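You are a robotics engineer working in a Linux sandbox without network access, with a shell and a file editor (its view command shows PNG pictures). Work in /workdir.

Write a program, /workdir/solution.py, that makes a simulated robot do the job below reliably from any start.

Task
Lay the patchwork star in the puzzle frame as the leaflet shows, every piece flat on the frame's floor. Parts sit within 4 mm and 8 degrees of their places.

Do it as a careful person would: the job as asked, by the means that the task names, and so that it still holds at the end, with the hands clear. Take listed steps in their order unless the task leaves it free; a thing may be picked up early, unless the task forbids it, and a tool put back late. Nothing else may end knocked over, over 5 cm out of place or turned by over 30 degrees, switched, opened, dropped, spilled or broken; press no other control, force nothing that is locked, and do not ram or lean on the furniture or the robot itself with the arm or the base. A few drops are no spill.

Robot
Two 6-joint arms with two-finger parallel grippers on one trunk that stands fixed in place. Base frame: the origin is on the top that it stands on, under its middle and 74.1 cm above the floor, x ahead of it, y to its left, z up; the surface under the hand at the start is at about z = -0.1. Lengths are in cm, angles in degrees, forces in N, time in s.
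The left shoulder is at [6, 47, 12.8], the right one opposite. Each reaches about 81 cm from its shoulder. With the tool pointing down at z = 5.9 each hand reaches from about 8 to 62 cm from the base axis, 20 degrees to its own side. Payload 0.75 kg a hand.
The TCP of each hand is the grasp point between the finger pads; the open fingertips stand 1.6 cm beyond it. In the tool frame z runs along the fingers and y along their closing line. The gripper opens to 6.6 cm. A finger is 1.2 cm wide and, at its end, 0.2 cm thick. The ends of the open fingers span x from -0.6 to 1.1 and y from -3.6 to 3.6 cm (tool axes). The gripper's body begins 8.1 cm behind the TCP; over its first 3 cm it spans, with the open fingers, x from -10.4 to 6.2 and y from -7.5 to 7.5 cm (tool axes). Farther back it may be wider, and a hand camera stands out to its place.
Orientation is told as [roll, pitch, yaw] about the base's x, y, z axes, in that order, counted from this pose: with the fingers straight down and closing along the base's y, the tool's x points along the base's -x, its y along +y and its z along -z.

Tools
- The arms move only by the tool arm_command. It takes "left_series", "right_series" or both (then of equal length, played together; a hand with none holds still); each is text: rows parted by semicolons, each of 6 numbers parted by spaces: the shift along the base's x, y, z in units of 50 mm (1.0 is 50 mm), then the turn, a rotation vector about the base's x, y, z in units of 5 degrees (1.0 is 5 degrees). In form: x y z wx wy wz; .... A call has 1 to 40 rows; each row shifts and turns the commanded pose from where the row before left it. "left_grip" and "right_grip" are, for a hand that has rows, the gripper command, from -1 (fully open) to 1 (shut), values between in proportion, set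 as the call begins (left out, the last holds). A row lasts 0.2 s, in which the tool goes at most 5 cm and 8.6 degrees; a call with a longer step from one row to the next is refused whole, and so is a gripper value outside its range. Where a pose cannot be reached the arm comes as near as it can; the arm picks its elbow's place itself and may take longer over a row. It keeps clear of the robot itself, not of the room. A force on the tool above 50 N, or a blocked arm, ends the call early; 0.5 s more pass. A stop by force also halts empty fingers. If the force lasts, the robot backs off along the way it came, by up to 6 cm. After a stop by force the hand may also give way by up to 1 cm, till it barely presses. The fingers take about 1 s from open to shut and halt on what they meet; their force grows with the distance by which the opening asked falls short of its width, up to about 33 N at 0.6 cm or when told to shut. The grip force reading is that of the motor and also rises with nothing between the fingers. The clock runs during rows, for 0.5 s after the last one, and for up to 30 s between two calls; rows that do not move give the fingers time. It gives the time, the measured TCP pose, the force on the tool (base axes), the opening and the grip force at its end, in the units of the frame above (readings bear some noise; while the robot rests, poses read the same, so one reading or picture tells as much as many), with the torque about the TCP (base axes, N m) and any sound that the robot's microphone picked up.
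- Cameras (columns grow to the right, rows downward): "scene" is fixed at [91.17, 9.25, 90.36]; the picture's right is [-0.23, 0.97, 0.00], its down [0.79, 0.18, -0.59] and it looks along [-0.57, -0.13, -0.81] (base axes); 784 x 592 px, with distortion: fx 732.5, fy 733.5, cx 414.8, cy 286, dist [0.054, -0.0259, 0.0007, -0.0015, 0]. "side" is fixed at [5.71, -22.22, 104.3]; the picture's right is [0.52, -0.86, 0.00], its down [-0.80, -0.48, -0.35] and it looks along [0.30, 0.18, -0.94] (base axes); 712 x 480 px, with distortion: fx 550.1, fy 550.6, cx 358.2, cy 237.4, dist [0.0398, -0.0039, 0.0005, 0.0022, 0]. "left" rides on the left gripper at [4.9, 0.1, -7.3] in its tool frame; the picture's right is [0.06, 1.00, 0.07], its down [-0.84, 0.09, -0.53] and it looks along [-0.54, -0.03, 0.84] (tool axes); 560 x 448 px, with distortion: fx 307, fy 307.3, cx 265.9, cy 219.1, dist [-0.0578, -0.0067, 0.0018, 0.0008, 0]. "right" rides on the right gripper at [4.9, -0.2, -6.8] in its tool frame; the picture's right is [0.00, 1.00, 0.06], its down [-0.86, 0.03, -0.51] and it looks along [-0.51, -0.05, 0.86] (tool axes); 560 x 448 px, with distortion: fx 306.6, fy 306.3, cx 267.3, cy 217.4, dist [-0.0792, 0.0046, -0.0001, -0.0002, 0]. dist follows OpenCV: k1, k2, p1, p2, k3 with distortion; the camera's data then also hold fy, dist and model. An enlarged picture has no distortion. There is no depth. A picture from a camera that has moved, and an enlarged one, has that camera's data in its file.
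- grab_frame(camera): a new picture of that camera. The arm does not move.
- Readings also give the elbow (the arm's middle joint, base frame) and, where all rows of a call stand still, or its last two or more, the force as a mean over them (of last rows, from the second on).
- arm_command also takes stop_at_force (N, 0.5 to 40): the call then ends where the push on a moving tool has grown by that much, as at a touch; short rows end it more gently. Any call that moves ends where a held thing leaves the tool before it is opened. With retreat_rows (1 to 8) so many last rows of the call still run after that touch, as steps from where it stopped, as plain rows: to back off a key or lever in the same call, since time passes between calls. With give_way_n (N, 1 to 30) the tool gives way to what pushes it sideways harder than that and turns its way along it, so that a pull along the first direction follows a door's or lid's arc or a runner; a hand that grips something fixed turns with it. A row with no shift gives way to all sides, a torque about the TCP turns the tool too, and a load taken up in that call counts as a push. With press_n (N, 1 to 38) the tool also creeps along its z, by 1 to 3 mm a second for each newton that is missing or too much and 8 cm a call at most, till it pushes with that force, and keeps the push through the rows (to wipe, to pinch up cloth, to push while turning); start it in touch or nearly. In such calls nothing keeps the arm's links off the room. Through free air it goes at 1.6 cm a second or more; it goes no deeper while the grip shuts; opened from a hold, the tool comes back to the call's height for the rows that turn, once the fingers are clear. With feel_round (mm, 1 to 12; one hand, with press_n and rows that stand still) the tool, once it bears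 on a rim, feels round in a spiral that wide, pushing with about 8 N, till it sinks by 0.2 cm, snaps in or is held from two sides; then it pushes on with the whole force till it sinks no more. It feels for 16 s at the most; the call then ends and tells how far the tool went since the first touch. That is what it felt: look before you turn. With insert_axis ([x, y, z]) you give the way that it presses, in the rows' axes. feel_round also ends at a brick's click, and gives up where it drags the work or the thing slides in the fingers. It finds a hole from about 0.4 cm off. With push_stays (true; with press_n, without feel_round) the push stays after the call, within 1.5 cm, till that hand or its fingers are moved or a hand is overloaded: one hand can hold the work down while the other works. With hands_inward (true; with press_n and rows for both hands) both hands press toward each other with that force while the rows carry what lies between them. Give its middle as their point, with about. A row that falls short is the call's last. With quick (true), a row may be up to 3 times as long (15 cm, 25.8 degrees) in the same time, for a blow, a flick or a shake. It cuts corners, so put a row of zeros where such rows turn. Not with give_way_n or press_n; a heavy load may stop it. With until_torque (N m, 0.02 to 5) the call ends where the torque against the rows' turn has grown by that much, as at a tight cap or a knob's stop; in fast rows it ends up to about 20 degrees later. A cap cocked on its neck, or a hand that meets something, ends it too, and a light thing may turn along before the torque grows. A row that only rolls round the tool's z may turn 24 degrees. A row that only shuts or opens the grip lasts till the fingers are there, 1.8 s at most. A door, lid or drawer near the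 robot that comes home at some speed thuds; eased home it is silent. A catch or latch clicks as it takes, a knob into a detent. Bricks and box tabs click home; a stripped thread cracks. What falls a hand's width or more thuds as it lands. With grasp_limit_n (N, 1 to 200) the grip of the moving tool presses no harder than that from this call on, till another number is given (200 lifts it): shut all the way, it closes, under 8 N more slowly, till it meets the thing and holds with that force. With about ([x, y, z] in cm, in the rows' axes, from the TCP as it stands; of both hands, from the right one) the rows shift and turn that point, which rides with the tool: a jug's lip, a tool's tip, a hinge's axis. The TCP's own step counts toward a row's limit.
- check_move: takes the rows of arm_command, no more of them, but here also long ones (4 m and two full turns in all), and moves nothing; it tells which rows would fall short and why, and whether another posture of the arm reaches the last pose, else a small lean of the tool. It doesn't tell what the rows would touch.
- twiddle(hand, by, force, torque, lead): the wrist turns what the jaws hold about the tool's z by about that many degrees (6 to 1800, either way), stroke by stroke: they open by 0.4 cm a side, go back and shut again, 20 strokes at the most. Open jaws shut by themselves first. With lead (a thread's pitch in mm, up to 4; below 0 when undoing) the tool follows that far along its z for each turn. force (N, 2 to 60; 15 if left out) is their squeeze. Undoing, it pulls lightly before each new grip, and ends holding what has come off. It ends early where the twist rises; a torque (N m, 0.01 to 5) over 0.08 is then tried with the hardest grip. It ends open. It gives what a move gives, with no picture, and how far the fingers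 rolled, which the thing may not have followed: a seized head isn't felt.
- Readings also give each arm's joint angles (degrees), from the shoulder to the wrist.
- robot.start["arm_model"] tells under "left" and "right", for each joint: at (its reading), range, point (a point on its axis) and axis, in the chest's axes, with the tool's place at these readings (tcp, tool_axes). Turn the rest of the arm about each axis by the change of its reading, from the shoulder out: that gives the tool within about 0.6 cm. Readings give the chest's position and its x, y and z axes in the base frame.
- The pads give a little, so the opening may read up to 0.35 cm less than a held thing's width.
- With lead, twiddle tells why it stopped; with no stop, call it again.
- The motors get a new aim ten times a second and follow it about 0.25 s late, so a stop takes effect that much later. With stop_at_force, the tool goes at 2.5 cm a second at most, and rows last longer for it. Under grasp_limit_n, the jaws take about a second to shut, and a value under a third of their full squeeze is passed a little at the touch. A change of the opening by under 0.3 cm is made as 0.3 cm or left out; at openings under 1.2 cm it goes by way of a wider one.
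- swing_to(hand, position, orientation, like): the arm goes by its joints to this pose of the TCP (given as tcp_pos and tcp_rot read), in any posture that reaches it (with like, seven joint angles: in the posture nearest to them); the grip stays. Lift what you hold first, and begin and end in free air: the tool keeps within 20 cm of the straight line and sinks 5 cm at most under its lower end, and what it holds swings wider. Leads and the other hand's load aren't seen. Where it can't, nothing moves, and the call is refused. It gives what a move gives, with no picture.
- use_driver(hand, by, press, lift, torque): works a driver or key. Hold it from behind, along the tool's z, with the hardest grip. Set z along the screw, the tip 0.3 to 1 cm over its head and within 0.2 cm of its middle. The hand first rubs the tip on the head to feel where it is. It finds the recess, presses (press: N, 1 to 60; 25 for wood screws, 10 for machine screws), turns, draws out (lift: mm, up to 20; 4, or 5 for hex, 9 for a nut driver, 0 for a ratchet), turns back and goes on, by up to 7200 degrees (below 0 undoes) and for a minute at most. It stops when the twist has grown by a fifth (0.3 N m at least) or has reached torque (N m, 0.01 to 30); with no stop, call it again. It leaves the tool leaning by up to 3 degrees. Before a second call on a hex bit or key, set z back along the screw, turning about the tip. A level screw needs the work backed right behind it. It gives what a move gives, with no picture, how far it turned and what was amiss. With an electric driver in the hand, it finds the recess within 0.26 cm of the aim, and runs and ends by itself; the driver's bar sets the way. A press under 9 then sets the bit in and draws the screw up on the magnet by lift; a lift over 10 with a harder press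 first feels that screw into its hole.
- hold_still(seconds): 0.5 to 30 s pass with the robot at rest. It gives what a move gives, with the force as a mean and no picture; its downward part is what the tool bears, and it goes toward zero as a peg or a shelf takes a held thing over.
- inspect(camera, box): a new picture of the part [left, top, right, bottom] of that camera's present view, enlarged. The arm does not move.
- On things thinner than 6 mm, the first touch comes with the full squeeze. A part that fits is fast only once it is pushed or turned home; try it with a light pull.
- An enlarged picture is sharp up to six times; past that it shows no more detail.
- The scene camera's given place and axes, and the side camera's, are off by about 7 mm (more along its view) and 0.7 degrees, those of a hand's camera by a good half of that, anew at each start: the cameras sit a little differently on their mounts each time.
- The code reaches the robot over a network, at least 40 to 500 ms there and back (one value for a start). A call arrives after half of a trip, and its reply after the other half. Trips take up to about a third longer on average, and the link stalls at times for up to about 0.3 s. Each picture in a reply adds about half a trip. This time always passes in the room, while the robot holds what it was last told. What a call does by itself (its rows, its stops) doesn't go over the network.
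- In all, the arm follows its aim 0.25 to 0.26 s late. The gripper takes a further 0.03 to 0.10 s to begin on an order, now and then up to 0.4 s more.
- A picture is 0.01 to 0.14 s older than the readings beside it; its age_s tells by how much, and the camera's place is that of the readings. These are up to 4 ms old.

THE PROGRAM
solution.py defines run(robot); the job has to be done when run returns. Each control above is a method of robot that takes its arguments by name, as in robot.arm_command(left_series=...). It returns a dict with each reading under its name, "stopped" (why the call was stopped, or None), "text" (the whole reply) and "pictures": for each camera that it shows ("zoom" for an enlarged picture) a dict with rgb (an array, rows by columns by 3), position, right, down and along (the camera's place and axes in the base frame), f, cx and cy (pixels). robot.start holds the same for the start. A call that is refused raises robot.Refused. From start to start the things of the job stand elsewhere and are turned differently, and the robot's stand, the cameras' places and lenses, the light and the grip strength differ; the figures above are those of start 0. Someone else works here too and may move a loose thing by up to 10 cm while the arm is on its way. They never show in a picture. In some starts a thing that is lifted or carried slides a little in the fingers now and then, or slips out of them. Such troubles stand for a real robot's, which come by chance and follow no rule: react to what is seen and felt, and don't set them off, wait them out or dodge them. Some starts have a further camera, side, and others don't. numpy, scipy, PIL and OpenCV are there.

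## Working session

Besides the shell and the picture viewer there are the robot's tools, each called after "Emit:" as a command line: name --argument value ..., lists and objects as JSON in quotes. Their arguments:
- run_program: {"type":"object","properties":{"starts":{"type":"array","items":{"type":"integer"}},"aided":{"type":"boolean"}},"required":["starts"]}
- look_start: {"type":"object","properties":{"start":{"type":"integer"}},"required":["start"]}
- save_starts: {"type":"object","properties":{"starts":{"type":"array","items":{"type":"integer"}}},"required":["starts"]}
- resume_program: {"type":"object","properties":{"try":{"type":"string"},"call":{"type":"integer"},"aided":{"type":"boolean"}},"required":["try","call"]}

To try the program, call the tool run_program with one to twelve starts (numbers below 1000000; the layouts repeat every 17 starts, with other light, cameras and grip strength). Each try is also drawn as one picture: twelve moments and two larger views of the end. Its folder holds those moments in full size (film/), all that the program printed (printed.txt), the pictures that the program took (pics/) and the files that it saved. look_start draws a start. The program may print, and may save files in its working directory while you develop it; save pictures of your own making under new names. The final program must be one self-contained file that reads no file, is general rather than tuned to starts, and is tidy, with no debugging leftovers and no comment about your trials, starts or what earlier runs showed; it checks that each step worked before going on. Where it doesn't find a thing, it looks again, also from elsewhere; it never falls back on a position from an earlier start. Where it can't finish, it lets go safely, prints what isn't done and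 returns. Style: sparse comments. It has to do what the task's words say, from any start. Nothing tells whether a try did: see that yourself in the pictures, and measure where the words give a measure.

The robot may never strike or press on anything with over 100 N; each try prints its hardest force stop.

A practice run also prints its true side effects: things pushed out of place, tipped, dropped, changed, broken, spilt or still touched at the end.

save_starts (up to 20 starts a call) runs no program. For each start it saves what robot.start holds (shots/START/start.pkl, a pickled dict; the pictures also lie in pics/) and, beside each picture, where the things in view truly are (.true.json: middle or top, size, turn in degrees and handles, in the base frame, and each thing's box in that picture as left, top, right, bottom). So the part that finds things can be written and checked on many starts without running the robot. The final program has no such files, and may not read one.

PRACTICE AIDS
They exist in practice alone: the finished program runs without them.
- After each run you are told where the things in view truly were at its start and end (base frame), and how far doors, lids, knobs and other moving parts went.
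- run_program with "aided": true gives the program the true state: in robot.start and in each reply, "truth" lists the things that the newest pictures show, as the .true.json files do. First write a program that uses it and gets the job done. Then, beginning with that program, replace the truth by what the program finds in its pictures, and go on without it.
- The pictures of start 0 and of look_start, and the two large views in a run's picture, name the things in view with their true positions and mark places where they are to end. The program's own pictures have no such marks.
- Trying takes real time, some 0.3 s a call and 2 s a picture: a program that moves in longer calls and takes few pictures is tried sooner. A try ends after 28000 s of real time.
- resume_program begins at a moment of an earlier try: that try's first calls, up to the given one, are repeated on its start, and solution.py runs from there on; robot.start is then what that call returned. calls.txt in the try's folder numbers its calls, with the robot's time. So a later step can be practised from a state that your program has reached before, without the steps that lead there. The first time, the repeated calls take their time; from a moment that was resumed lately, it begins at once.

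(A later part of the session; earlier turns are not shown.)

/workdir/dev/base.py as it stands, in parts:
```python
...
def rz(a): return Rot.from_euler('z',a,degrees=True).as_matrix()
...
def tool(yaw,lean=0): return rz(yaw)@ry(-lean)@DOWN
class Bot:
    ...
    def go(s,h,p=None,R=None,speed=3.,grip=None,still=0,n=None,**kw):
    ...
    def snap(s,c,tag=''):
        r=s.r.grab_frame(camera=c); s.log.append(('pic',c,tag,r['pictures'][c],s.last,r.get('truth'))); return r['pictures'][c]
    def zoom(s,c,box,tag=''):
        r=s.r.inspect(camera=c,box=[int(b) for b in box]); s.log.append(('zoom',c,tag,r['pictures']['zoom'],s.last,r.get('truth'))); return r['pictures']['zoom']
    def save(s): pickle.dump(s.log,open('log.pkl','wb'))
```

Emit:
run_program --starts '[0]' --aided true

```text
start 0: the program ran to its end; ended at 93 s after 92 calls; force stops 0; side effects: none; picture: runs/005_start0/film.png
truly, at the start (base frame, cm): puzzle frame middle [35.3, 1.4, 1.0], turned -97.0 degrees; large square middle [45.9, -27.1, 1.7], turned 55.0 degrees; red triangle middle [40.6, 36.1, 1.7], turned -97.0 degrees; red triangle middle [39.1, 30.1, 1.7], turned 160.0 degrees; red triangle middle [50.4, 20.6, 1.7], turned -95.0 degrees; red triangle middle [41.1, -40.2, 1.7], turned -83.0 degrees; blue triangle middle [30.4, 21.7, 1.7], turned 140.0 degrees; blue triangle middle [30.3, 37.2, 1.7], turned -35.0 degrees; blue triangle middle [47.7, 28.2, 1.7], turned -120.0 degrees; blue triangle middle [49.8, -35.1, 1.7], turned -115.0 degrees; large triangle middle [29.6, -21.4, 1.7], turned 141.0 degrees; large triangle middle [14.2, -23.8, 1.2], turned -40.0 degrees; large triangle middle [34.6, -24.4, 1.7], turned 76.0 degrees; large triangle middle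 [34.2, -37.1, 1.7], turned 175.0 degrees; small square middle [14.3, 24.9, 1.2], turned 13.0 degrees; small square middle [42.1, 20.6, 1.7], turned -152.0 degrees
truly, at the end (base frame, cm): puzzle frame middle [35.3, 1.4, 1.0], turned -97.0 degrees; large square middle [45.9, -27.1, 1.7], turned 55.0 degrees; red triangle middle [40.6, 36.1, 1.7], turned -97.0 degrees; red triangle middle [39.1, 30.1, 1.7], turned 160.0 degrees; red triangle middle [50.4, 20.6, 1.7], turned -95.0 degrees; red triangle middle [41.1, -40.2, 1.7], turned -83.0 degrees; blue triangle middle [30.4, 21.7, 1.7], turned 140.0 degrees; blue triangle middle [30.3, 37.2, 1.7], turned -35.0 degrees; blue triangle middle [47.7, 28.2, 1.7], turned -120.0 degrees; blue triangle middle [49.8, -35.1, 1.7], turned -115.0 degrees; large triangle middle [29.6, -21.4, 1.7], turned 141.0 degrees; large triangle middle [14.2, -23.8, 1.2], turned -40.0 degrees; large triangle middle [34.6, -24.4, 1.7], turned 76.0 degrees; large triangle middle [34.2, -37.1, 1.7], turned 175.0 degrees; small square middle [14.3, 24.9, 1.2], turned 13.0 degrees; small square middle [42.1, 20.6, 1.7], turned -152.0 degrees
2.5, -4.5, 0.1] 6.59 0.0 None
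r cmd [32.  -2.4  8. ] err [ 0.02 -0.33  0.2 ] [ 0.4  1.2 -0.2] [59.1, 34.8, 0.0, 66.5, 1.2, 79.0, 4.0] F [0.5, 1.1, 1.1] 6.59 0.1 None
r cmd [32.  -2.7  8. ] err [-0.13 -0.33 -0.35] [-0.2  1.5 -0.2] [59.1, 34.8, 0.0, 67.5, 1.2, 78.6, 4.0] F [1.6, 3.9, 0.0] 6.59 0.0 None
r cmd [32. -3.  8.] err [-0.3  -0.29 -0.83] [-0.5  1.7 -0.2] [59.1, 34.7, 0.0, 68.7, 1.2, 78.0, 4.0] F [1.9, 4.6, -1.3] 6.59 0.0 None
r cmd [32.  -3.3  8. ] err [-0.41 -0.16 -0.77] [-0.5  1.7 -0.1] [59.1, 34.2, 0.0, 69.4, 1.2, 77.7, 3.9] F [2.8, 5.0, 0.2] 6.59 0.0 None
r cmd [32.  -3.6  8. ] err [-0.37 -0.23 -0.75] [-0.5  1.7 -0.1] [58.8, 33.6, 0.0, 70.4, 1.2, 77.4, 3.7] F [3.9, 5.2, 0.1] 6.59 0.1 None
r cmd [32. -3.  8.] err [-0.23 -0.58 -0.2 ] [-0.2  1.5 -0.1] [58.8, 33.6, 0.0, 69.4, 1.2, 78.0, 3.7] F [-0.8, -3.3, -0.9] 6.59 0.0 None
r cmd [32.   -3.    8.15] err [-0.24 -0.6  -0.32] [-0.3  1.5 -0.1] [58.8, 33.6, 0.0, 69.3, 1.2, 78.1, 3.7] F [-1.1, -1.1, -1.9] 6.59 0.1 None
r cmd [32.  -3.   8.3] err [-0.22 -0.57 -0.36] [-0.3  1.5 -0.1] [58.8, 33.6, 0.0, 69.0, 1.2, 78.4, 3.7] F [-0.6, -1.8, -1.0] 6.59 0.1 None
r cmd [32.   -3.    8.45] err [-0.24 -0.61 -0.47] [-0.4  1.6 -0.1] [58.8, 33.6, 0.0, 68.9, 1.2, 78.6, 3.7] F [-2.2, -2.0, -1.3] 6.59 0.0 None
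r cmd [32.  -3.   8.6] err [-0.24 -0.6  -0.43] [-0.4  1.6 -0.1] [58.8, 33.6, 0.0, 68.6, 1.2, 79.0, 3.7] F [-1.7, -1.9, -1.8] 6.59 0.0 None
r cmd [32.   -3.    8.75] err [-0.22 -0.58 -0.42] [-0.4  1.6 -0.1] [58.8, 33.6, 0.0, 68.3, 1.2, 79.3, 3.7] F [-0.4, -1.2, -0.9] 6.59 0.0 None
r cmd [32.  -3.   8.9] err [-0.24 -0.6  -0.56] [-0.4  1.6 -0.1] [58.8, 33.6, 0.0, 68.3, 1.2, 79.4, 3.7] F [-0.4, -2.3, -1.0] 6.59 0.0 None
r cmd [32.  -3.   8.6] err [-0.19 -0.49 -0.29] [-0.2  1.5 -0.1] [58.8, 33.6, 0.0, 68.3, 1.2, 79.1, 3.7] F [0.5, 1.8, 0.5] 6.59 0.0 None
r cmd [32.  -3.   8.3] err [-0.12 -0.38 -0.01] [ 0.2  1.3 -0.1] [58.8, 33.6, 0.0, 68.4, 1.2, 78.6, 3.7] F [1.7, 2.1, 0.4] 6.59 0.2 None
r cmd [32. -3.  8.] err [-0.09 -0.33  0.23] [ 0.4  1.2 -0.1] [58.8, 33.6, 0.0, 68.5, 1.2, 78.1, 3.7] F [0.2, 0.3, 0.4] 6.59 0.0 None
r cmd [32.  -3.   7.7] err [-0.05 -0.29  0.37] [ 0.6  1.  -0.1] [58.8, 33.6, 0.0, 68.8, 1.2, 77.7, 3.7] F [0.8, 0.3, 0.6] 6.59 0.1 None
r cmd [32.  -3.   7.4] err [-0.1  -0.37  0.34] [ 0.5  1.1 -0.1] [58.8, 33.6, 0.0, 69.4, 1.2, 77.1, 3.7] F [0.6, 0.2, 1.2] 6.59 0.0 None
r cmd [32. -3.  8.] err [-0.22 -0.59 -0.25] [-0.1  1.4 -0.1] [58.8, 33.6, 0.0, 69.4, 1.2, 77.9, 3.7] F [-0.3, -1.7, -0.4] 6.59 0.1 None
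```

```bash
cd /workdir; head -30 runs/005_start0/printed.txt | cut -c1-130; cat > dev/sheet.py <<'E'
import sys,pickle,cv2,numpy as np
def sheet(ims,out='tmp/a.png',cols=3,scale=1):
    ims=[cv2.resize(i,(int(560*scale),int(448*scale)),interpolation=cv2.INTER_AREA if scale<=1 else cv2.INTER_CUBIC) for i in ims]
    while len(ims)%cols: ims.append(ims[0]*0)
    cv2.imwrite(out,np.vstack([np.hstack(ims[i:i+cols]) for i in range(0,len(ims),cols)])[...,::-1])
if __name__=='__main__':
    L=pickle.load(open(sys.argv[1]+'/log.pkl','rb'))
    P=[e for e in L if e[0] in('pic','zoom')]
    sheet([P[i][3]['rgb'] for i in eval(sys.argv[2])],cols=int(sys.argv[3]) if len(sys.argv)>3 else 3,scale=float(sys.argv[4]) if len(sys.argv)>4 else 1)
E
python dev/sheet.py runs/005_start0 "[0,1,2,5,6,7]"
```

```text
/workdir/runs/005_start0
l cmd [28. 42. 25.] err [ 0.12 -0.33  0.28] [-0.6 -0.1  0.1] [13.4, -24.1, 0.0, 109.1, 0.2, 95.9, 13.4] F [2.1, -1.0, 1.9] 6.59 0.
r cmd [35. -2. 20.] err [ 0.04 -0.23  0.24] [ 0.2  1.3 -0.3] [56.6, 45.0, 0.0, 24.7, 1.3, 110.9, 2.3] F [-3.4, -4.4, -1.7] 6.59 0.
r cmd [33. -2. 16.] err [ 0.29 -0.19 -0.75] [-0.5  0.6  0.1] [58.6, 36.9, 0.0, 49.2, 0.3, 94.6, 48.5] F [3.8, 5.6, 1.2] 6.59 0.0 N
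r cmd [33. -2. 16.] err [ 0.27 -0.37 -0.45] [-1.4 -0.4 -0. ] [59.0, 36.8, 0.0, 48.9, -1.0, 95.3, 103.9] F [-0.3, -2.6, -0.9] 6.59 
r cmd [33. -2. 16.] err [ 0.13 -0.4   0.16] [-2.4 -0.4  0.1] [59.3, 37.5, 0.0, 46.4, -1.6, 97.8, 159.0] F [-1.3, -3.0, -1.2] 6.59 
r cmd [33. -2. 16.] err [-0.2   0.   -0.84] [-0.6  0.2 -0.2] [59.3, 36.5, 0.0, 50.1, -0.1, 94.0, 59.4] F [1.7, 4.7, -0.4] 6.59 0.1
r cmd [33. -2. 16.] err [-0.33 -0.25  0.21] [-0.8  2.2 -0.4] [58.6, 37.2, 0.0, 46.9, 1.4, 97.7, -40.9] F [-3.6, -3.7, -2.5] 6.59 0
r cmd [33. -2. 16.] err [ 0.06 -0.35  0.22] [-2.2  1.8 -0.8] [58.6, 38.7, 0.0, 44.2, 0.4, 99.9, -110.6] F [-1.3, -2.9, -0.6] 6.59 
r cmd [33. -2. 12.] err [-0.26 -0.25 -0.88] [-0.7  1.8  0.2] [58.7, 36.9, 0.0, 57.2, 1.2, 87.5, 3.4] F [3.3, 4.8, 0.0] 6.59 0.1 No
r cmd [32. -3.  8.] err [-0.12 -0.62 -0.86] [-0.6  1.8 -0.2] [58.7, 34.4, 0.0, 69.2, 1.2, 77.9, 3.6] F [2.8, 5.6, -0.7] 6.59 0.0 N
r cmd [32. -3.  8.] err [-0.12 -0.62 -0.86] [-0.6  1.8 -0.2] [58.7, 34.4, 0.0, 69.2, 1.2, 77.9, 3.6] F [2.7, 3.3, -0.3] 6.59 0.1 N
r cmd [32. -3.  8.] err [-0.12 -0.62 -0.86] [-0.6  1.8 -0.2] [58.7, 34.4, 0.0, 69.2, 1.2, 77.9, 3.6] F [2.1, 3.4, -0.8] 6.59 0.0 N
r cmd [32.15 -3.    8.  ] err [-0.3  -0.66 -0.86] [-0.7  1.8 -0.2] [58.7, 34.4, 0.0, 69.2, 1.2, 78.0, 3.6] F [-0.5, -0.5, -0.6] 6.
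r cmd [32.3 -3.   8. ] err [-0.39 -0.6  -0.73] [-0.7  1.8 -0.2] [58.7, 34.4, 0.0, 69.0, 1.2, 78.1, 3.6] F [-0.3, -1.2, -1.7] 6.59 
r cmd [32.45 -3.    8.  ] err [-0.51 -0.48 -0.51] [-0.4  1.6 -0.2] [58.7, 34.4, 0.0, 68.5, 1.2, 78.4, 3.6] F [-1.7, -2.3, -0.6] 6.
r cmd [32.6 -3.   8. ] err [-0.55 -0.46 -0.35] [-0.3  1.6 -0.2] [58.6, 34.4, 0.0, 68.2, 1.2, 78.6, 3.5] F [0.1, 0.0, -1.5] 6.59 0.
r cmd [32.75 -3.    8.  ] err [-0.48 -0.37 -0.15] [-0.1  1.4 -0.1] [58.5, 34.4, 0.0, 67.9, 1.2, 78.5, 3.3] F [-1.8, -3.4, -0.6] 6.
r cmd [32.9 -3.   8. ] err [-0.53 -0.41 -0.06] [ 0.   1.4 -0.1] [58.4, 34.4, 0.0, 67.6, 1.2, 78.7, 3.2] F [-1.6, -3.2, -0.3] 6.59 
r cmd [32.6 -3.   8. ] err [-0.23 -0.4  -0.06] [ 0.   1.4 -0.1] [58.4, 34.4, 0.0, 67.6, 1.2, 78.7, 3.2] F [0.7, 1.1, -0.3] 6.59 0.
r cmd [32.3 -3.   8. ] err [ 0.05 -0.4  -0.15] [ 0.   1.4 -0.2] [58.4, 34.4, 0.0, 67.9, 1.2, 78.5, 3.3] F [2.0, 2.6, 0.9] 6.59 0.0
r cmd [32. -3.  8.] err [ 0.12 -0.48 -0.42] [-0.3  1.5 -0.2] [58.5, 34.4, 0.0, 68.4, 1.2, 78.3, 3.5] F [2.5, 3.5, 0.0] 6.59 0.1 No
r cmd [31.7 -3.   8. ] err [ 0.11 -0.55 -0.7 ] [-0.5  1.7 -0.2] [58.8, 34.3, 0.0, 69.1, 1.2, 77.9, 3.7] F [3.3, 4.6, -0.5] 6.59 0.
r cmd [31.4 -3.   8. ] err [ 0.14 -0.52 -0.78] [-0.5  1.7 -0.2] [59.1, 34.1, 0.0, 69.6, 1.2, 77.7, 4.0] F [2.2, 3.7, 0.2] 6.59 0.1
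r cmd [32. -3.  8.] err [-0.39 -0.46 -0.58] [-0.3  1.6 -0.2] [59.1, 34.1, 0.0, 69.3, 1.2, 77.8, 4.0] F [-0.6, -1.1, -1.2] 6.59 0.0
r cmd [32.   -2.85  8.  ] err [-0.33 -0.47 -0.35] [-0.2  1.5 -0.2] [59.1, 34.1, 0.0, 68.8, 1.2, 78.1, 4.0] F [-1.6, -2.7, -0.5] 6.
r cmd [32.  -2.7  8. ] err [-0.25 -0.52 -0.13] [-0.   1.4 -0.2] [59.1, 34.1, 0.0, 68.4, 1.2, 78.3, 4.0] F [-1.2, -3.0, -0.7] 6.59 
r cmd [32.   -2.55  8.  ] err [-0.18 -0.54  0.16] [ 0.3  1.3 -0.2] [59.1, 34.1, 0.0, 67.9, 1.2, 78.5, 4.0] F [-1.8, -4.1, -0.3] 6.
r cmd [32.  -2.4  8. ] err [-0.15 -0.62  0.13] [ 0.3  1.3 -0.2] [59.1, 34.3, 0.0, 67.6, 1.2, 78.6, 4.0] F [-2.5, -3.5, 0.0] 6.59 0
r cmd [32.   -2.25  8.  ] err [-0.06 -0.61  0.22] [ 0.3  1.3 -0.2] [59.1, 34.6, 0.0, 66.8, 1.2, 79.0, 4.0] F [-2.4, -4.1, -0.9] 6.
```

View /workdir/tmp/a.png

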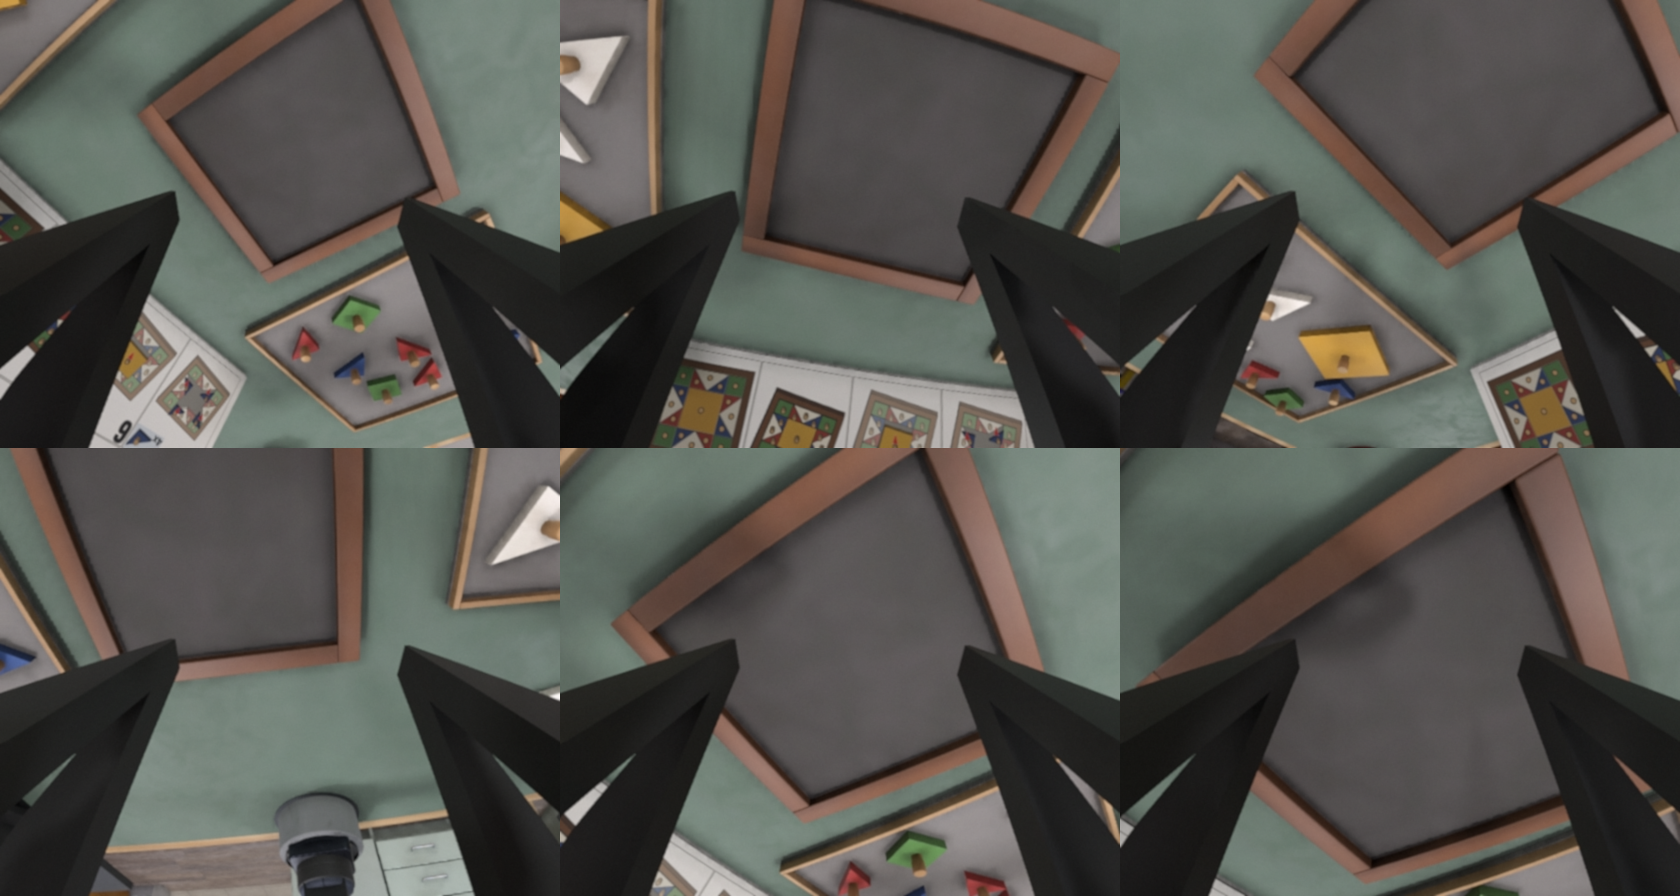

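```bash
cd /workdir; cat > dev/kin.py <<'E'
import numpy as np
from scipy.spatial.transform import Rotation as Rot
import cv2
J=[0,1,3,4,5,6]
def expm(w): return cv2.Rodrigues(np.asarray(w,float))[0]
def logm(R): return Rot.from_matrix(R).as_rotvec()
class Chain:
    def __init__(s,start,h):
        m=start['arm_model'][h]
        s.at=np.radians(m['at'])[J]; s.range=np.radians(m['range'])[J]
        c=np.array([0,0,12.8])
        s.pt=np.array(m['point'])[J]+c; s.ax=np.array(m['axis'])[J]; s.ax/=np.linalg.norm(s.ax,axis=1)[:,None]
        s.tcp=np.array(m['tcp'])+c; s.R=Rot.from_matrix(np.array(m['tool_axes']).T).as_matrix()
    def fk(s,q,jac=False):
        R=np.eye(3); t=np.zeros(3); A=[];P=[]
        for a,p,d in zip(s.ax,s.pt,q-s.at):
            A.append(R@a);P.append(R@p+t)
            E=expm(a*d); t=t+R@(p-E@p); R=R@E
        p=R@s.tcp+t
        if jac:
            A=np.array(A);P=np.array(P)
            return p,R@s.R,np.vstack([np.cross(A,p-P).T,A.T]),P
        return p,R@s.R
    def ik(s,p,R,q):
        for _ in range(30):
            a,B,Jc,_=s.fk(q,True); e=np.r_[p-a,logm(R@B.T)]
            q=q+np.clip(np.linalg.lstsq(Jc,e,rcond=1e-6)[0],-.3,.3)
            if np.abs(e).max()<1e-6:break
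        return q
E
cat > dev/an1.py <<'E'
import sys; from base import *; from kin import *
np.set_printoptions(precision=2,suppress=True,linewidth=200)
L=pickle.load(open(sys.argv[1]+'/log.pkl','rb'))
h='right'; C=Chain(L[0][1],h); pq=None
for e in L:
    if e[0]=='move' and e[1]==h:
        r=e[4]; q=np.radians(r[h+'_joint angles'])[J]
        qc=C.ik(e[2],e[3],q)
        qr=C.ik(np.array(r[h+'_tcp_pos']),Rot.from_euler('xyz',r[h+'_tcp_rot'],degrees=True).as_matrix()@DOWN,q)
        if pq is None: pq=qr
        print('read-cmd',np.degrees(qr-qc),'moved',np.degrees(qr-pq),'fkerr',C.fk(q)[0]-r[h+'_tcp_pos']); pq=qr
E
cd dev; python an1.py ../runs/005_start0 | head -36
```

```text
read-cmd [-0.63  0.76 -1.91  1.3   1.71  0.14] moved [0. 0. 0. 0. 0. 0.] fkerr [-0.02  0.01  0.  ]
read-cmd [-0.48  0.6   0.39  0.26 -0.22 -0.56] moved [  1.98  -8.03  24.44  -1.01 -16.22  46.13] fkerr [-0.04  0.02  0.03]
read-cmd [-0.05  0.4   0.17 -1.1   0.42 -0.13] moved [ 0.42 -0.22 -0.19 -1.35  0.59 55.42] fkerr [-0.03  0.02 -0.01]
read-cmd [ 0.25  1.21 -2.41 -1.58  3.06 -0.06] moved [ 0.3   0.78 -2.52 -0.51  2.58 55.07] fkerr [-0.    0.02  0.05]
read-cmd [ 0.24  0.16  1.34 -0.13 -0.87  0.43] moved [ -0.01  -1.01   3.66   1.47  -3.83 -99.51] fkerr [-0.03  0.01  0.02]
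read-cmd [-0.4   0.82 -1.82  1.49  2.8   0.19] moved [  -0.62    0.64   -3.11    1.55    3.67 -100.23] fkerr [ 0.06 -0.02  0.01]
read-cmd [-0.42  2.38 -4.6   0.44  5.05  0.41] moved [ -0.03   1.52  -2.71  -1.07   2.16 -69.78] fkerr [ 0.01 -0.01  0.03]
read-cmd [-0.35  0.62  0.61  1.2   0.29 -0.61] moved [  0.07  -1.9   13.1    0.81 -12.44 113.98] fkerr [ 0.    0.02 -0.01]
read-cmd [-0.71  0.21  1.33  1.23 -0.12 -0.78] moved [ 0.02 -2.42 11.95  0.03 -9.63  0.22] fkerr [ 0.01 -0.01  0.03]
read-cmd [-0.71  0.21  1.33  1.23 -0.12 -0.78] moved [0. 0. 0. 0. 0. 0.] fkerr [ 0.01 -0.01  0.03]
read-cmd [-0.71  0.21  1.33  1.23 -0.12 -0.78] moved [0. 0. 0. 0. 0. 0.] fkerr [ 0.01 -0.01  0.03]
read-cmd [-0.57  0.01  1.68  1.23 -0.17 -0.63] moved [ 0.   -0.03  0.06  0.01  0.07  0.  ] fkerr [ 0.03 -0.    0.03]
read-cmd [-0.45 -0.05  1.53  1.23  0.04 -0.5 ] moved [-0.02  0.11 -0.45 -0.    0.34 -0.01] fkerr [-0.   -0.01  0.  ]
read-cmd [-0.25 -0.3   1.54  1.21 -0.01 -0.3 ] moved [ 0.05 -0.08 -0.29 -0.02  0.07  0.06] fkerr [ 0.03 -0.02  0.04]
read-cmd [-0.2  -0.46  1.51  1.2   0.08 -0.24] moved [-0.09  0.01 -0.33 -0.01  0.22 -0.08] fkerr [ 0.04 -0.03  0.03]
read-cmd [-0.21 -0.54  1.25  1.18  0.12 -0.34] moved [-0.15  0.09 -0.56 -0.03  0.17 -0.24] fkerr [-0.02 -0.02 -0.02]
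read-cmd [-0.22 -0.8   1.53  1.27 -0.   -0.37] moved [-0.16 -0.08 -0.03  0.09  0.01 -0.17] fkerr [-0.01  0.04  0.04]
read-cmd [-0.5  -0.43  0.89  1.27  0.27 -0.65] moved [ 0.01  0.02 -0.03  0.    0.01  0.01] fkerr [-0.01  0.03  0.04]
read-cmd [-0.77 -0.07  0.43  1.27  0.37 -0.82] moved [ 0.02  0.02  0.14  0.   -0.17  0.11] fkerr [-0.02 -0.03 -0.02]
read-cmd [-0.85  0.22  0.46  1.19  0.35 -0.9 ] moved [ 0.2  -0.05  0.61 -0.08 -0.26  0.21] fkerr [ 0.05 -0.04 -0.  ]
read-cmd [-0.89  0.44  0.63  1.22  0.26 -0.95] moved [ 0.25 -0.11  0.75  0.03 -0.34  0.24] fkerr [0.04 0.01 0.01]
read-cmd [-0.91  0.56  0.57  1.23  0.18 -0.97] moved [ 0.28 -0.2   0.51  0.01 -0.31  0.27] fkerr [ 0.01 -0.01  0.02]
read-cmd [-0.35 -0.16  1.43  1.21 -0.15 -0.41] moved [-0.03 -0.07 -0.28 -0.02  0.15 -0.02] fkerr [-0.01  0.02 -0.03]
read-cmd [-0.41 -0.39  1.37  1.2  -0.07 -0.46] moved [ 0.03  0.06 -0.56 -0.02  0.3   0.04] fkerr [-0.   -0.01 -0.01]
read-cmd [-0.51 -0.66  1.41  1.18 -0.04 -0.55] moved [-0.01  0.02 -0.46 -0.02  0.25 -0.  ] fkerr [-0.02 -0.01 -0.03]
read-cmd [-0.62 -0.99  1.43  1.26 -0.03 -0.67] moved [-0.02 -0.05 -0.48  0.08  0.23 -0.03] fkerr [-0.01 -0.   -0.06]
read-cmd [-0.69 -1.1   1.69  1.26 -0.17 -0.74] moved [ 0.01  0.18 -0.25 -0.    0.07  0.01] fkerr [ 0.    0.   -0.06]
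read-cmd [-0.77 -1.03  1.39  1.26  0.05 -0.8 ] moved [ 0.01  0.37 -0.81 -0.    0.45  0.02] fkerr [ 0.01  0.01 -0.01]
read-cmd [-0.86 -1.08  1.51  1.26 -0.02 -0.89] moved [-0.01  0.25 -0.4  -0.    0.15 -0.  ] fkerr [-0.02 -0.03 -0.01]
read-cmd [-0.68 -0.47  0.44  1.25  0.34 -0.72] moved [ 0.01  0.02 -0.04 -0.01 -0.08  0.01] fkerr [-0.01 -0.01 -0.01]
read-cmd [-0.52  0.09  0.53  1.19  0.29 -0.56] moved [-0.01 -0.02  1.11 -0.05 -0.48 -0.01] fkerr [-0.02  0.01  0.03]
read-cmd [-0.35  0.53  0.72  1.23  0.07 -0.4 ] moved [ 0.   -0.13  1.18  0.03 -0.65 -0.02] fkerr [-0.02 -0.02 -0.01]
read-cmd [-0.17  0.63  0.44  1.23  0.26 -0.33] moved [ 0.01 -0.47  0.7  -0.   -0.23 -0.1 ] fkerr [-0.    0.    0.02]
read-cmd [-0.25  0.54  0.55  1.22  0.23 -0.42] moved [-0.25 -0.64  1.08 -0.   -0.43 -0.26] fkerr [ 0.03 -0.03  0.02]
read-cmd [-0.57 -0.54  1.35  1.19  0.12 -0.72] moved [ 0.02  0.03 -1.14 -0.03  0.71  0.04] fkerr [ 0.02 -0.06 -0.02]
read-cmd [-0.58 -0.46  1.44  1.2   0.04 -0.72] moved [-0.    0.01 -0.08  0.01  0.17 -0.  ] fkerr [ 0.04 -0.03 -0.  ]
```

```bash
cd /workdir; cat > solution.py <<'E'
import sys,os; sys.path.insert(0,'/workdir/dev')
from base import *
def run(robot):
    b=Bot(robot); T=robot.start['truth']
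    try:
        b.go('left',[28,42,25])
        h='right'
        fr=T[0]; fc=np.array(fr['centre']); 
        def carry(t,p,yaw,q,yaw2,lean=0):
            top=t['foot_top_z'][1]
            b.go(h,[*p,12],tool(yaw,lean),grip=-0.1,still=2); b.snap(h,'high')
            b.go(h,[*p,top+4],still=2); b.snap(h,'above')
            b.go(h,[*p,top+1.0],still=2,speed=1); b.snap(h,'at')
            b.go(h,grip=1,still=6); b.snap(h,'shut')
            b.go(h,[*p,top+6],still=2); b.snap(h,'lift')
            b.go(h,[*q,top+6],tool(yaw2,lean),still=2); b.snap(h,'over')
            b.go(h,[*q,top+3],still=2,speed=1); b.snap(h,'low'); b.zoom(h,[140,20,420,244])
            b.go(h,[*q,top+1.2],still=2,speed=.5); b.snap(h,'down')
            b.go(h,grip=0.2,still=4); b.snap(h,'open')
            b.go(h,[*q,12],still=2); b.snap(h,'up')
        b.go(h,[33,-10,14])
        carry(T[1],T[1]['centre'][:2],55,[34,0],83)
        t=T[12]; a=np.radians(t['yaw']); 
        p=np.array(t['centre'][:2])+rz(t['yaw'])[:2,:2]@np.array([-1,-1])*t['size'][0]/6
        carry(t,p,30,[41.3,0.5],55,20)
        b.go(h,[33,-2,16],tool(55),still=2); b.snap(h)
        b.zoom(h,[140,20,420,244])
    finally: b.save()
E
```

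```text
(no output)
```

Emit:
run_program --starts '[0]' --aided true

```text
start 0: the program ran to its end; ended at 59 s after 47 calls; force stops 0; side effects: none; picture: runs/006_start0/film.png
truly, at the start (base frame, cm): puzzle frame middle [35.3, 1.4, 1.0], turned -97.0 degrees; large square middle [45.9, -27.1, 1.7], turned 55.0 degrees; red triangle middle [40.6, 36.1, 1.7], turned -97.0 degrees; red triangle middle [39.1, 30.1, 1.7], turned 160.0 degrees; red triangle middle [50.4, 20.6, 1.7], turned -95.0 degrees; red triangle middle [41.1, -40.2, 1.7], turned -83.0 degrees; blue triangle middle [30.4, 21.7, 1.7], turned 140.0 degrees; blue triangle middle [30.3, 37.2, 1.7], turned -35.0 degrees; blue triangle middle [47.7, 28.2, 1.7], turned -120.0 degrees; blue triangle middle [49.8, -35.1, 1.7], turned -115.0 degrees; large triangle middle [29.6, -21.4, 1.7], turned 141.0 degrees; large triangle middle [14.2, -23.8, 1.2], turned -40.0 degrees; large triangle middle [34.6, -24.4, 1.7], turned 76.0 degrees; large triangle middle [34.2, -37.1, 1.7], turned 175.0 degrees; small square middle [14.3, 24.9, 1.2], turned 13.0 degrees; small square middle [42.1, 20.6, 1.7], turned -152.0 degrees
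truly, at the end (base frame, cm): puzzle frame middle [28.9, 0.6, 1.0], turned -98.0 degrees; large square middle [45.9, -27.1, 1.7], turned 55.0 degrees; red triangle middle [40.6, 36.1, 1.7], turned -97.0 degrees; red triangle middle [39.1, 30.1, 1.7], turned 160.0 degrees; red triangle middle [50.4, 20.6, 1.7], turned -95.0 degrees; red triangle middle [41.1, -40.2, 1.7], turned -83.0 degrees; blue triangle middle [30.4, 21.7, 1.7], turned 140.0 degrees; blue triangle middle [30.3, 37.2, 1.7], turned -35.0 degrees; blue triangle middle [47.7, 28.2, 1.7], turned -120.0 degrees; blue triangle middle [49.8, -35.1, 1.7], turned -115.0 degrees; large triangle middle [29.6, -21.4, 1.7], turned 141.0 degrees; large triangle middle [14.2, -23.8, 1.2], turned -40.0 degrees; large triangle middle [34.6, -24.3, 1.7], turned 76.0 degrees; large triangle middle [34.2, -37.1, 1.7], turned 175.0 degrees; small square middle [14.3, 24.9, 1.2], turned 13.0 degrees; small square middle [42.1, 20.6, 1.7], turned -152.0 degrees
 3.6 0.1 None
r cmd [ 45.9 -27.1   4. ] err [-0.18 -0.23  0.79] [1. 1. 0.] [25.7, 23.7, 0.0, 92.2, 1.5, 64.6, -29.9] F [-0.6, -0.1, 0.4] 0.0 25.7 None
r cmd [ 45.9 -27.1   9. ] err [-0.6  -0.46 -0.67] [0.3 2.6 0.1] [25.7, 21.3, 0.0, 88.7, 1.4, 72.3, -29.9] F [-0.4, 0.8, -2.6] 0.0 26.5 None
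r cmd [34.  0.  9.] err [-0.21 -0.6   0.14] [ 0.1  1.7 -0. ] [58.5, 41.8, 0.0, 52.2, 1.5, 86.9, -24.6] F [-2.6, -5.0, -0.7] 0.0 25.5 None
r cmd [34.  0.  6.] err [-0.06 -0.32  0.66] [ 0.4  1.6 -0.1] [58.5, 43.1, 0.0, 54.6, 1.5, 82.8, -24.6] F [0.5, 0.1, 0.8] 0.0 25.4 None
r cmd [34.   0.   4.2] err [-0.12 -0.41  0.66] [ 0.4  1.6 -0.1] [58.6, 43.6, 0.0, 57.2, 1.5, 79.7, -24.6] F [-0.4, 1.0, 1.4] 0.0 25.7 None
r cmd [34.   0.   4.2] err [-0.15 -0.44  0.56] [ 0.4  1.6 -0.1] [58.6, 43.6, 0.0, 57.4, 1.5, 79.6, -24.6] F [0.2, -0.6, 1.1] 2.59 0.1 None
r cmd [34.  0. 12.] err [-0.1  -0.47 -0.66] [-0.8  2.3 -0. ] [58.5, 43.5, 0.0, 45.0, 1.5, 93.6, -24.5] F [0.5, 0.9, -1.2] 2.59 0.1 None
r cmd [ 35.3  -25.57  12.  ] err [-0.48 -0.12  0.43] [0.5 1.1 0.7] [37.1, -7.9, 0.0, 121.6, -1.5, 47.1, 7.4] F [1.5, 1.4, 0.0] 3.6 0.0 None
r cmd [ 35.3  -25.57   7.  ] err [-0.29  0.04  0.96] [1.1 0.3 0.9] [37.1, -3.6, 0.0, 126.8, -1.9, 36.5, 7.7] F [0.4, -0.2, 1.8] 3.6 0.2 None
r cmd [ 35.3  -25.57   4.  ] err [-0.33 -0.05  0.95] [1.1 0.3 0.8] [37.1, 0.0, 0.0, 129.6, -2.3, 30.2, 8.2] F [0.2, -0.2, 1.7] 3.6 0.0 None
r cmd [ 35.3  -25.57   4.  ] err [-0.36 -0.06  0.9 ] [1.3 0.4 0.6] [37.0, 0.0, 0.0, 129.8, -2.0, 30.0, 8.2] F [-0.2, 0.6, 0.1] 0.0 26.5 None
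r cmd [ 35.3  -25.57   9.  ] err [-0.71 -0.46 -0.04] [0.3 1.4 0.5] [36.9, -5.2, 0.0, 126.0, -1.8, 40.3, 7.7] F [0.1, 0.2, -1.6] 0.0 25.8 None
r cmd [41.3  0.5  9. ] err [-0.27 -0.59 -0.04] [ 0.1  1.4 -0.1] [52.6, 36.2, 0.0, 64.8, 2.2, 59.8, -3.0] F [-2.1, -3.8, 0.2] 0.0 26.1 None
r cmd [41.3  0.5  6. ] err [-0.11 -0.3   0.56] [0.6 1.1 0.1] [52.6, 37.7, 0.0, 66.9, 2.4, 55.6, -3.4] F [0.0, -0.3, 1.3] 0.0 26.1 None
r cmd [41.3  0.5  4.2] err [-0.14 -0.36  0.64] [0.6 1.1 0.1] [52.6, 38.6, 0.0, 68.6, 2.5, 53.0, -3.5] F [-0.4, 0.6, 2.2] 0.0 25.7 None
r cmd [41.3  0.5  4.2] err [-0.19 -0.34  0.53] [0.5 1.1 0.3] [52.6, 38.7, 0.0, 68.6, 2.7, 52.9, -3.8] F [0.2, -1.0, 0.8] 2.59 0.1 None
r cmd [41.3  0.5 12. ] err [-0.31 -0.46 -1.62] [-0.9  2.4  0.5] [52.6, 36.8, 0.0, 60.5, 2.6, 64.9, -3.5] F [0.3, 0.2, -1.3] 2.59 0.0 None
r cmd [33. -2. 16.] err [ 0.01 -0.45 -0.46] [-0.5  1.8  0.2] [58.3, 36.7, 0.0, 49.1, 1.3, 95.7, 3.2] F [-0.4, -1.9, -2.0] 2.59 0.0 None
```

```bash
cd /workdir; python dev/sheet.py runs/006_start0 "[1,2,3,5,6,9,12,13,14,16,17,18]"
```

```text
(no output)
```

View /workdir/tmp/a.png

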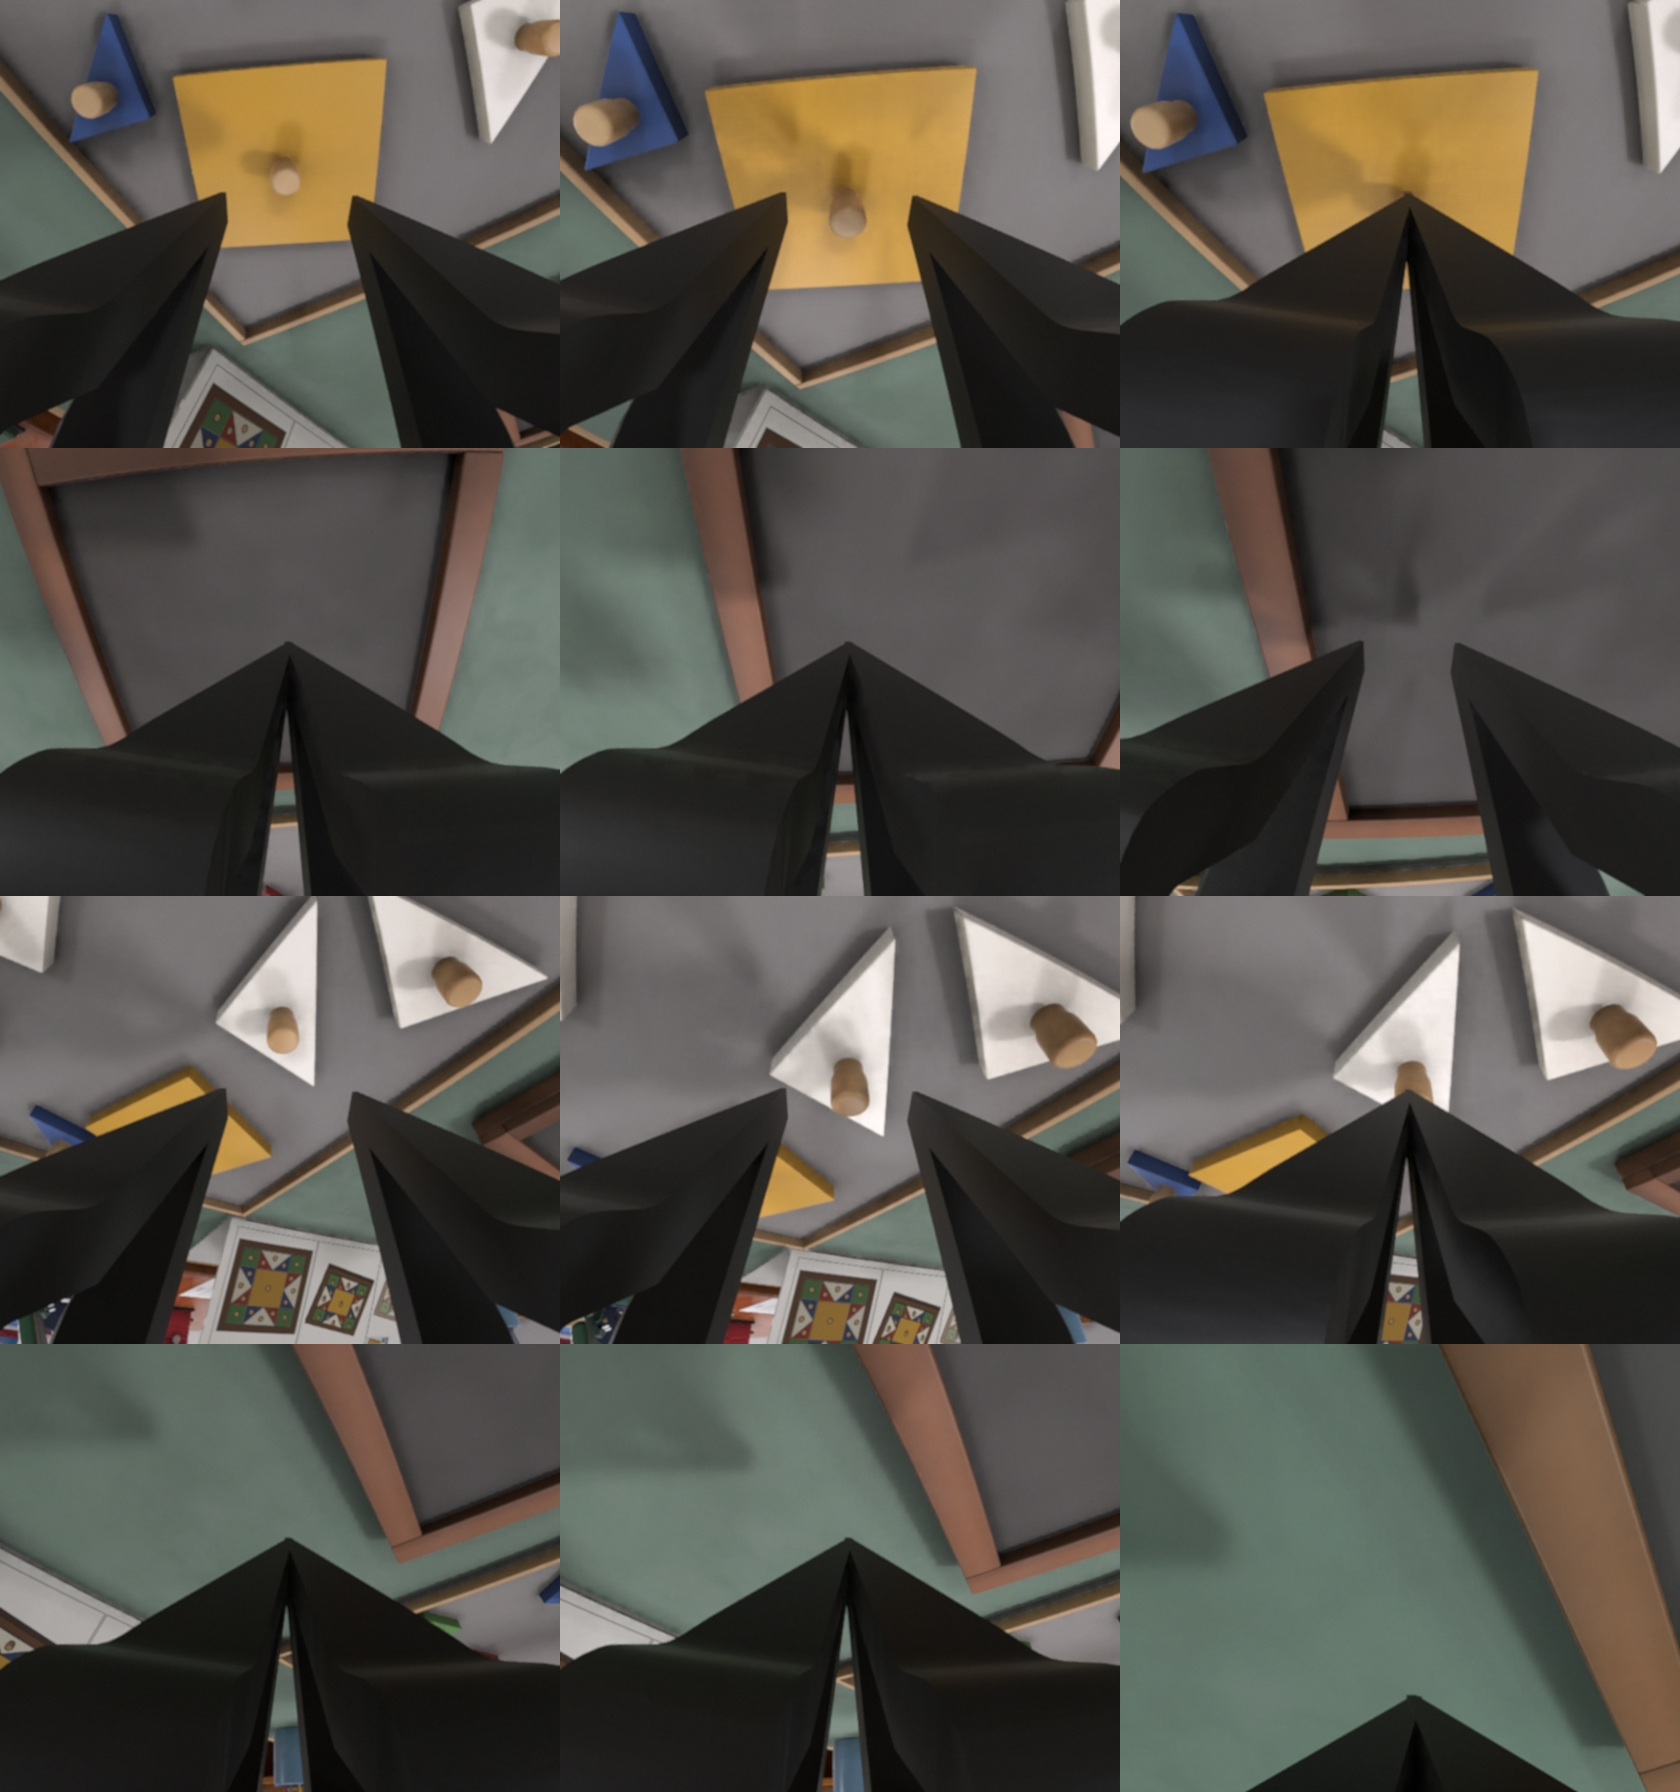

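```bash
cd /workdir; cat > solution.py <<'E'
import sys,os; sys.path.insert(0,'/workdir/dev')
from base import *
import io,contextlib
def run(robot):
    b=Bot(robot); T=robot.start['truth']
    rng=np.random.default_rng(1)
    try:
      with contextlib.redirect_stdout(io.StringIO()):
        fc=np.array(T[0]['centre'])
        b.go('left',[28,42,25])
        for h,sg in (('right',-1),('left',1)):
            sh=np.array([6,47*sg]); d=fc[:2]-sh; az=np.degrees(np.arctan2(d[1],d[0]))
            b.go(h,[30,25*sg,22]); b.go(h,None,tool(az))
            for yaw,lean,z in ((0,0,15),(0,20,18),(-40,10,14),(-80,0,12),(-120,-10,14),(-160,-20,17),(-160,0,10),(-20,15,10),(40,15,14),(80,0,12),(120,-10,13),(160,-20,16),(10,25,9)):
                R=tool(az+yaw,lean)
                p=np.r_[fc[:2]-d/np.linalg.norm(d)*3-rz(az+yaw)[:2,0]*z*np.tan(np.radians(lean+15)),z]
                b.go(h,p,R,still=2); r=b.snap(h,'frame')
                tr=b.log[-1][5]
                if tr and tr[0]['name']=='puzzle frame': fc=np.array(tr[0]['centre']); d=fc[:2]-sh
            b.go(h,[30,25*sg,14],tool(az),still=2)
            ts=[t for t in T[1:] if t['centre'][1]*sg>0]
            for t in (ts[0],ts[2],ts[-1]):
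                c=np.array(t['centre']); d=c[:2]-sh; az=np.degrees(np.arctan2(d[1],d[0]))
                b.go(h,[*c[:2],8],tool(az,0),still=2,grip=-0.2); b.snap(h,'piece'); b.zoom(h,[160,40,400,232],'piece')
                b.go(h,[*(c[:2]-d/np.linalg.norm(d)*5),6],tool(az,35),still=2); b.snap(h,'piece'); b.zoom(h,[160,40,400,232],'piece')
                b.go(h,[*c[:2],10],tool(az,0))
            b.go(h,[28,42*sg,25],tool(0))
    finally: b.save()
E
```

```text
(no output)
```

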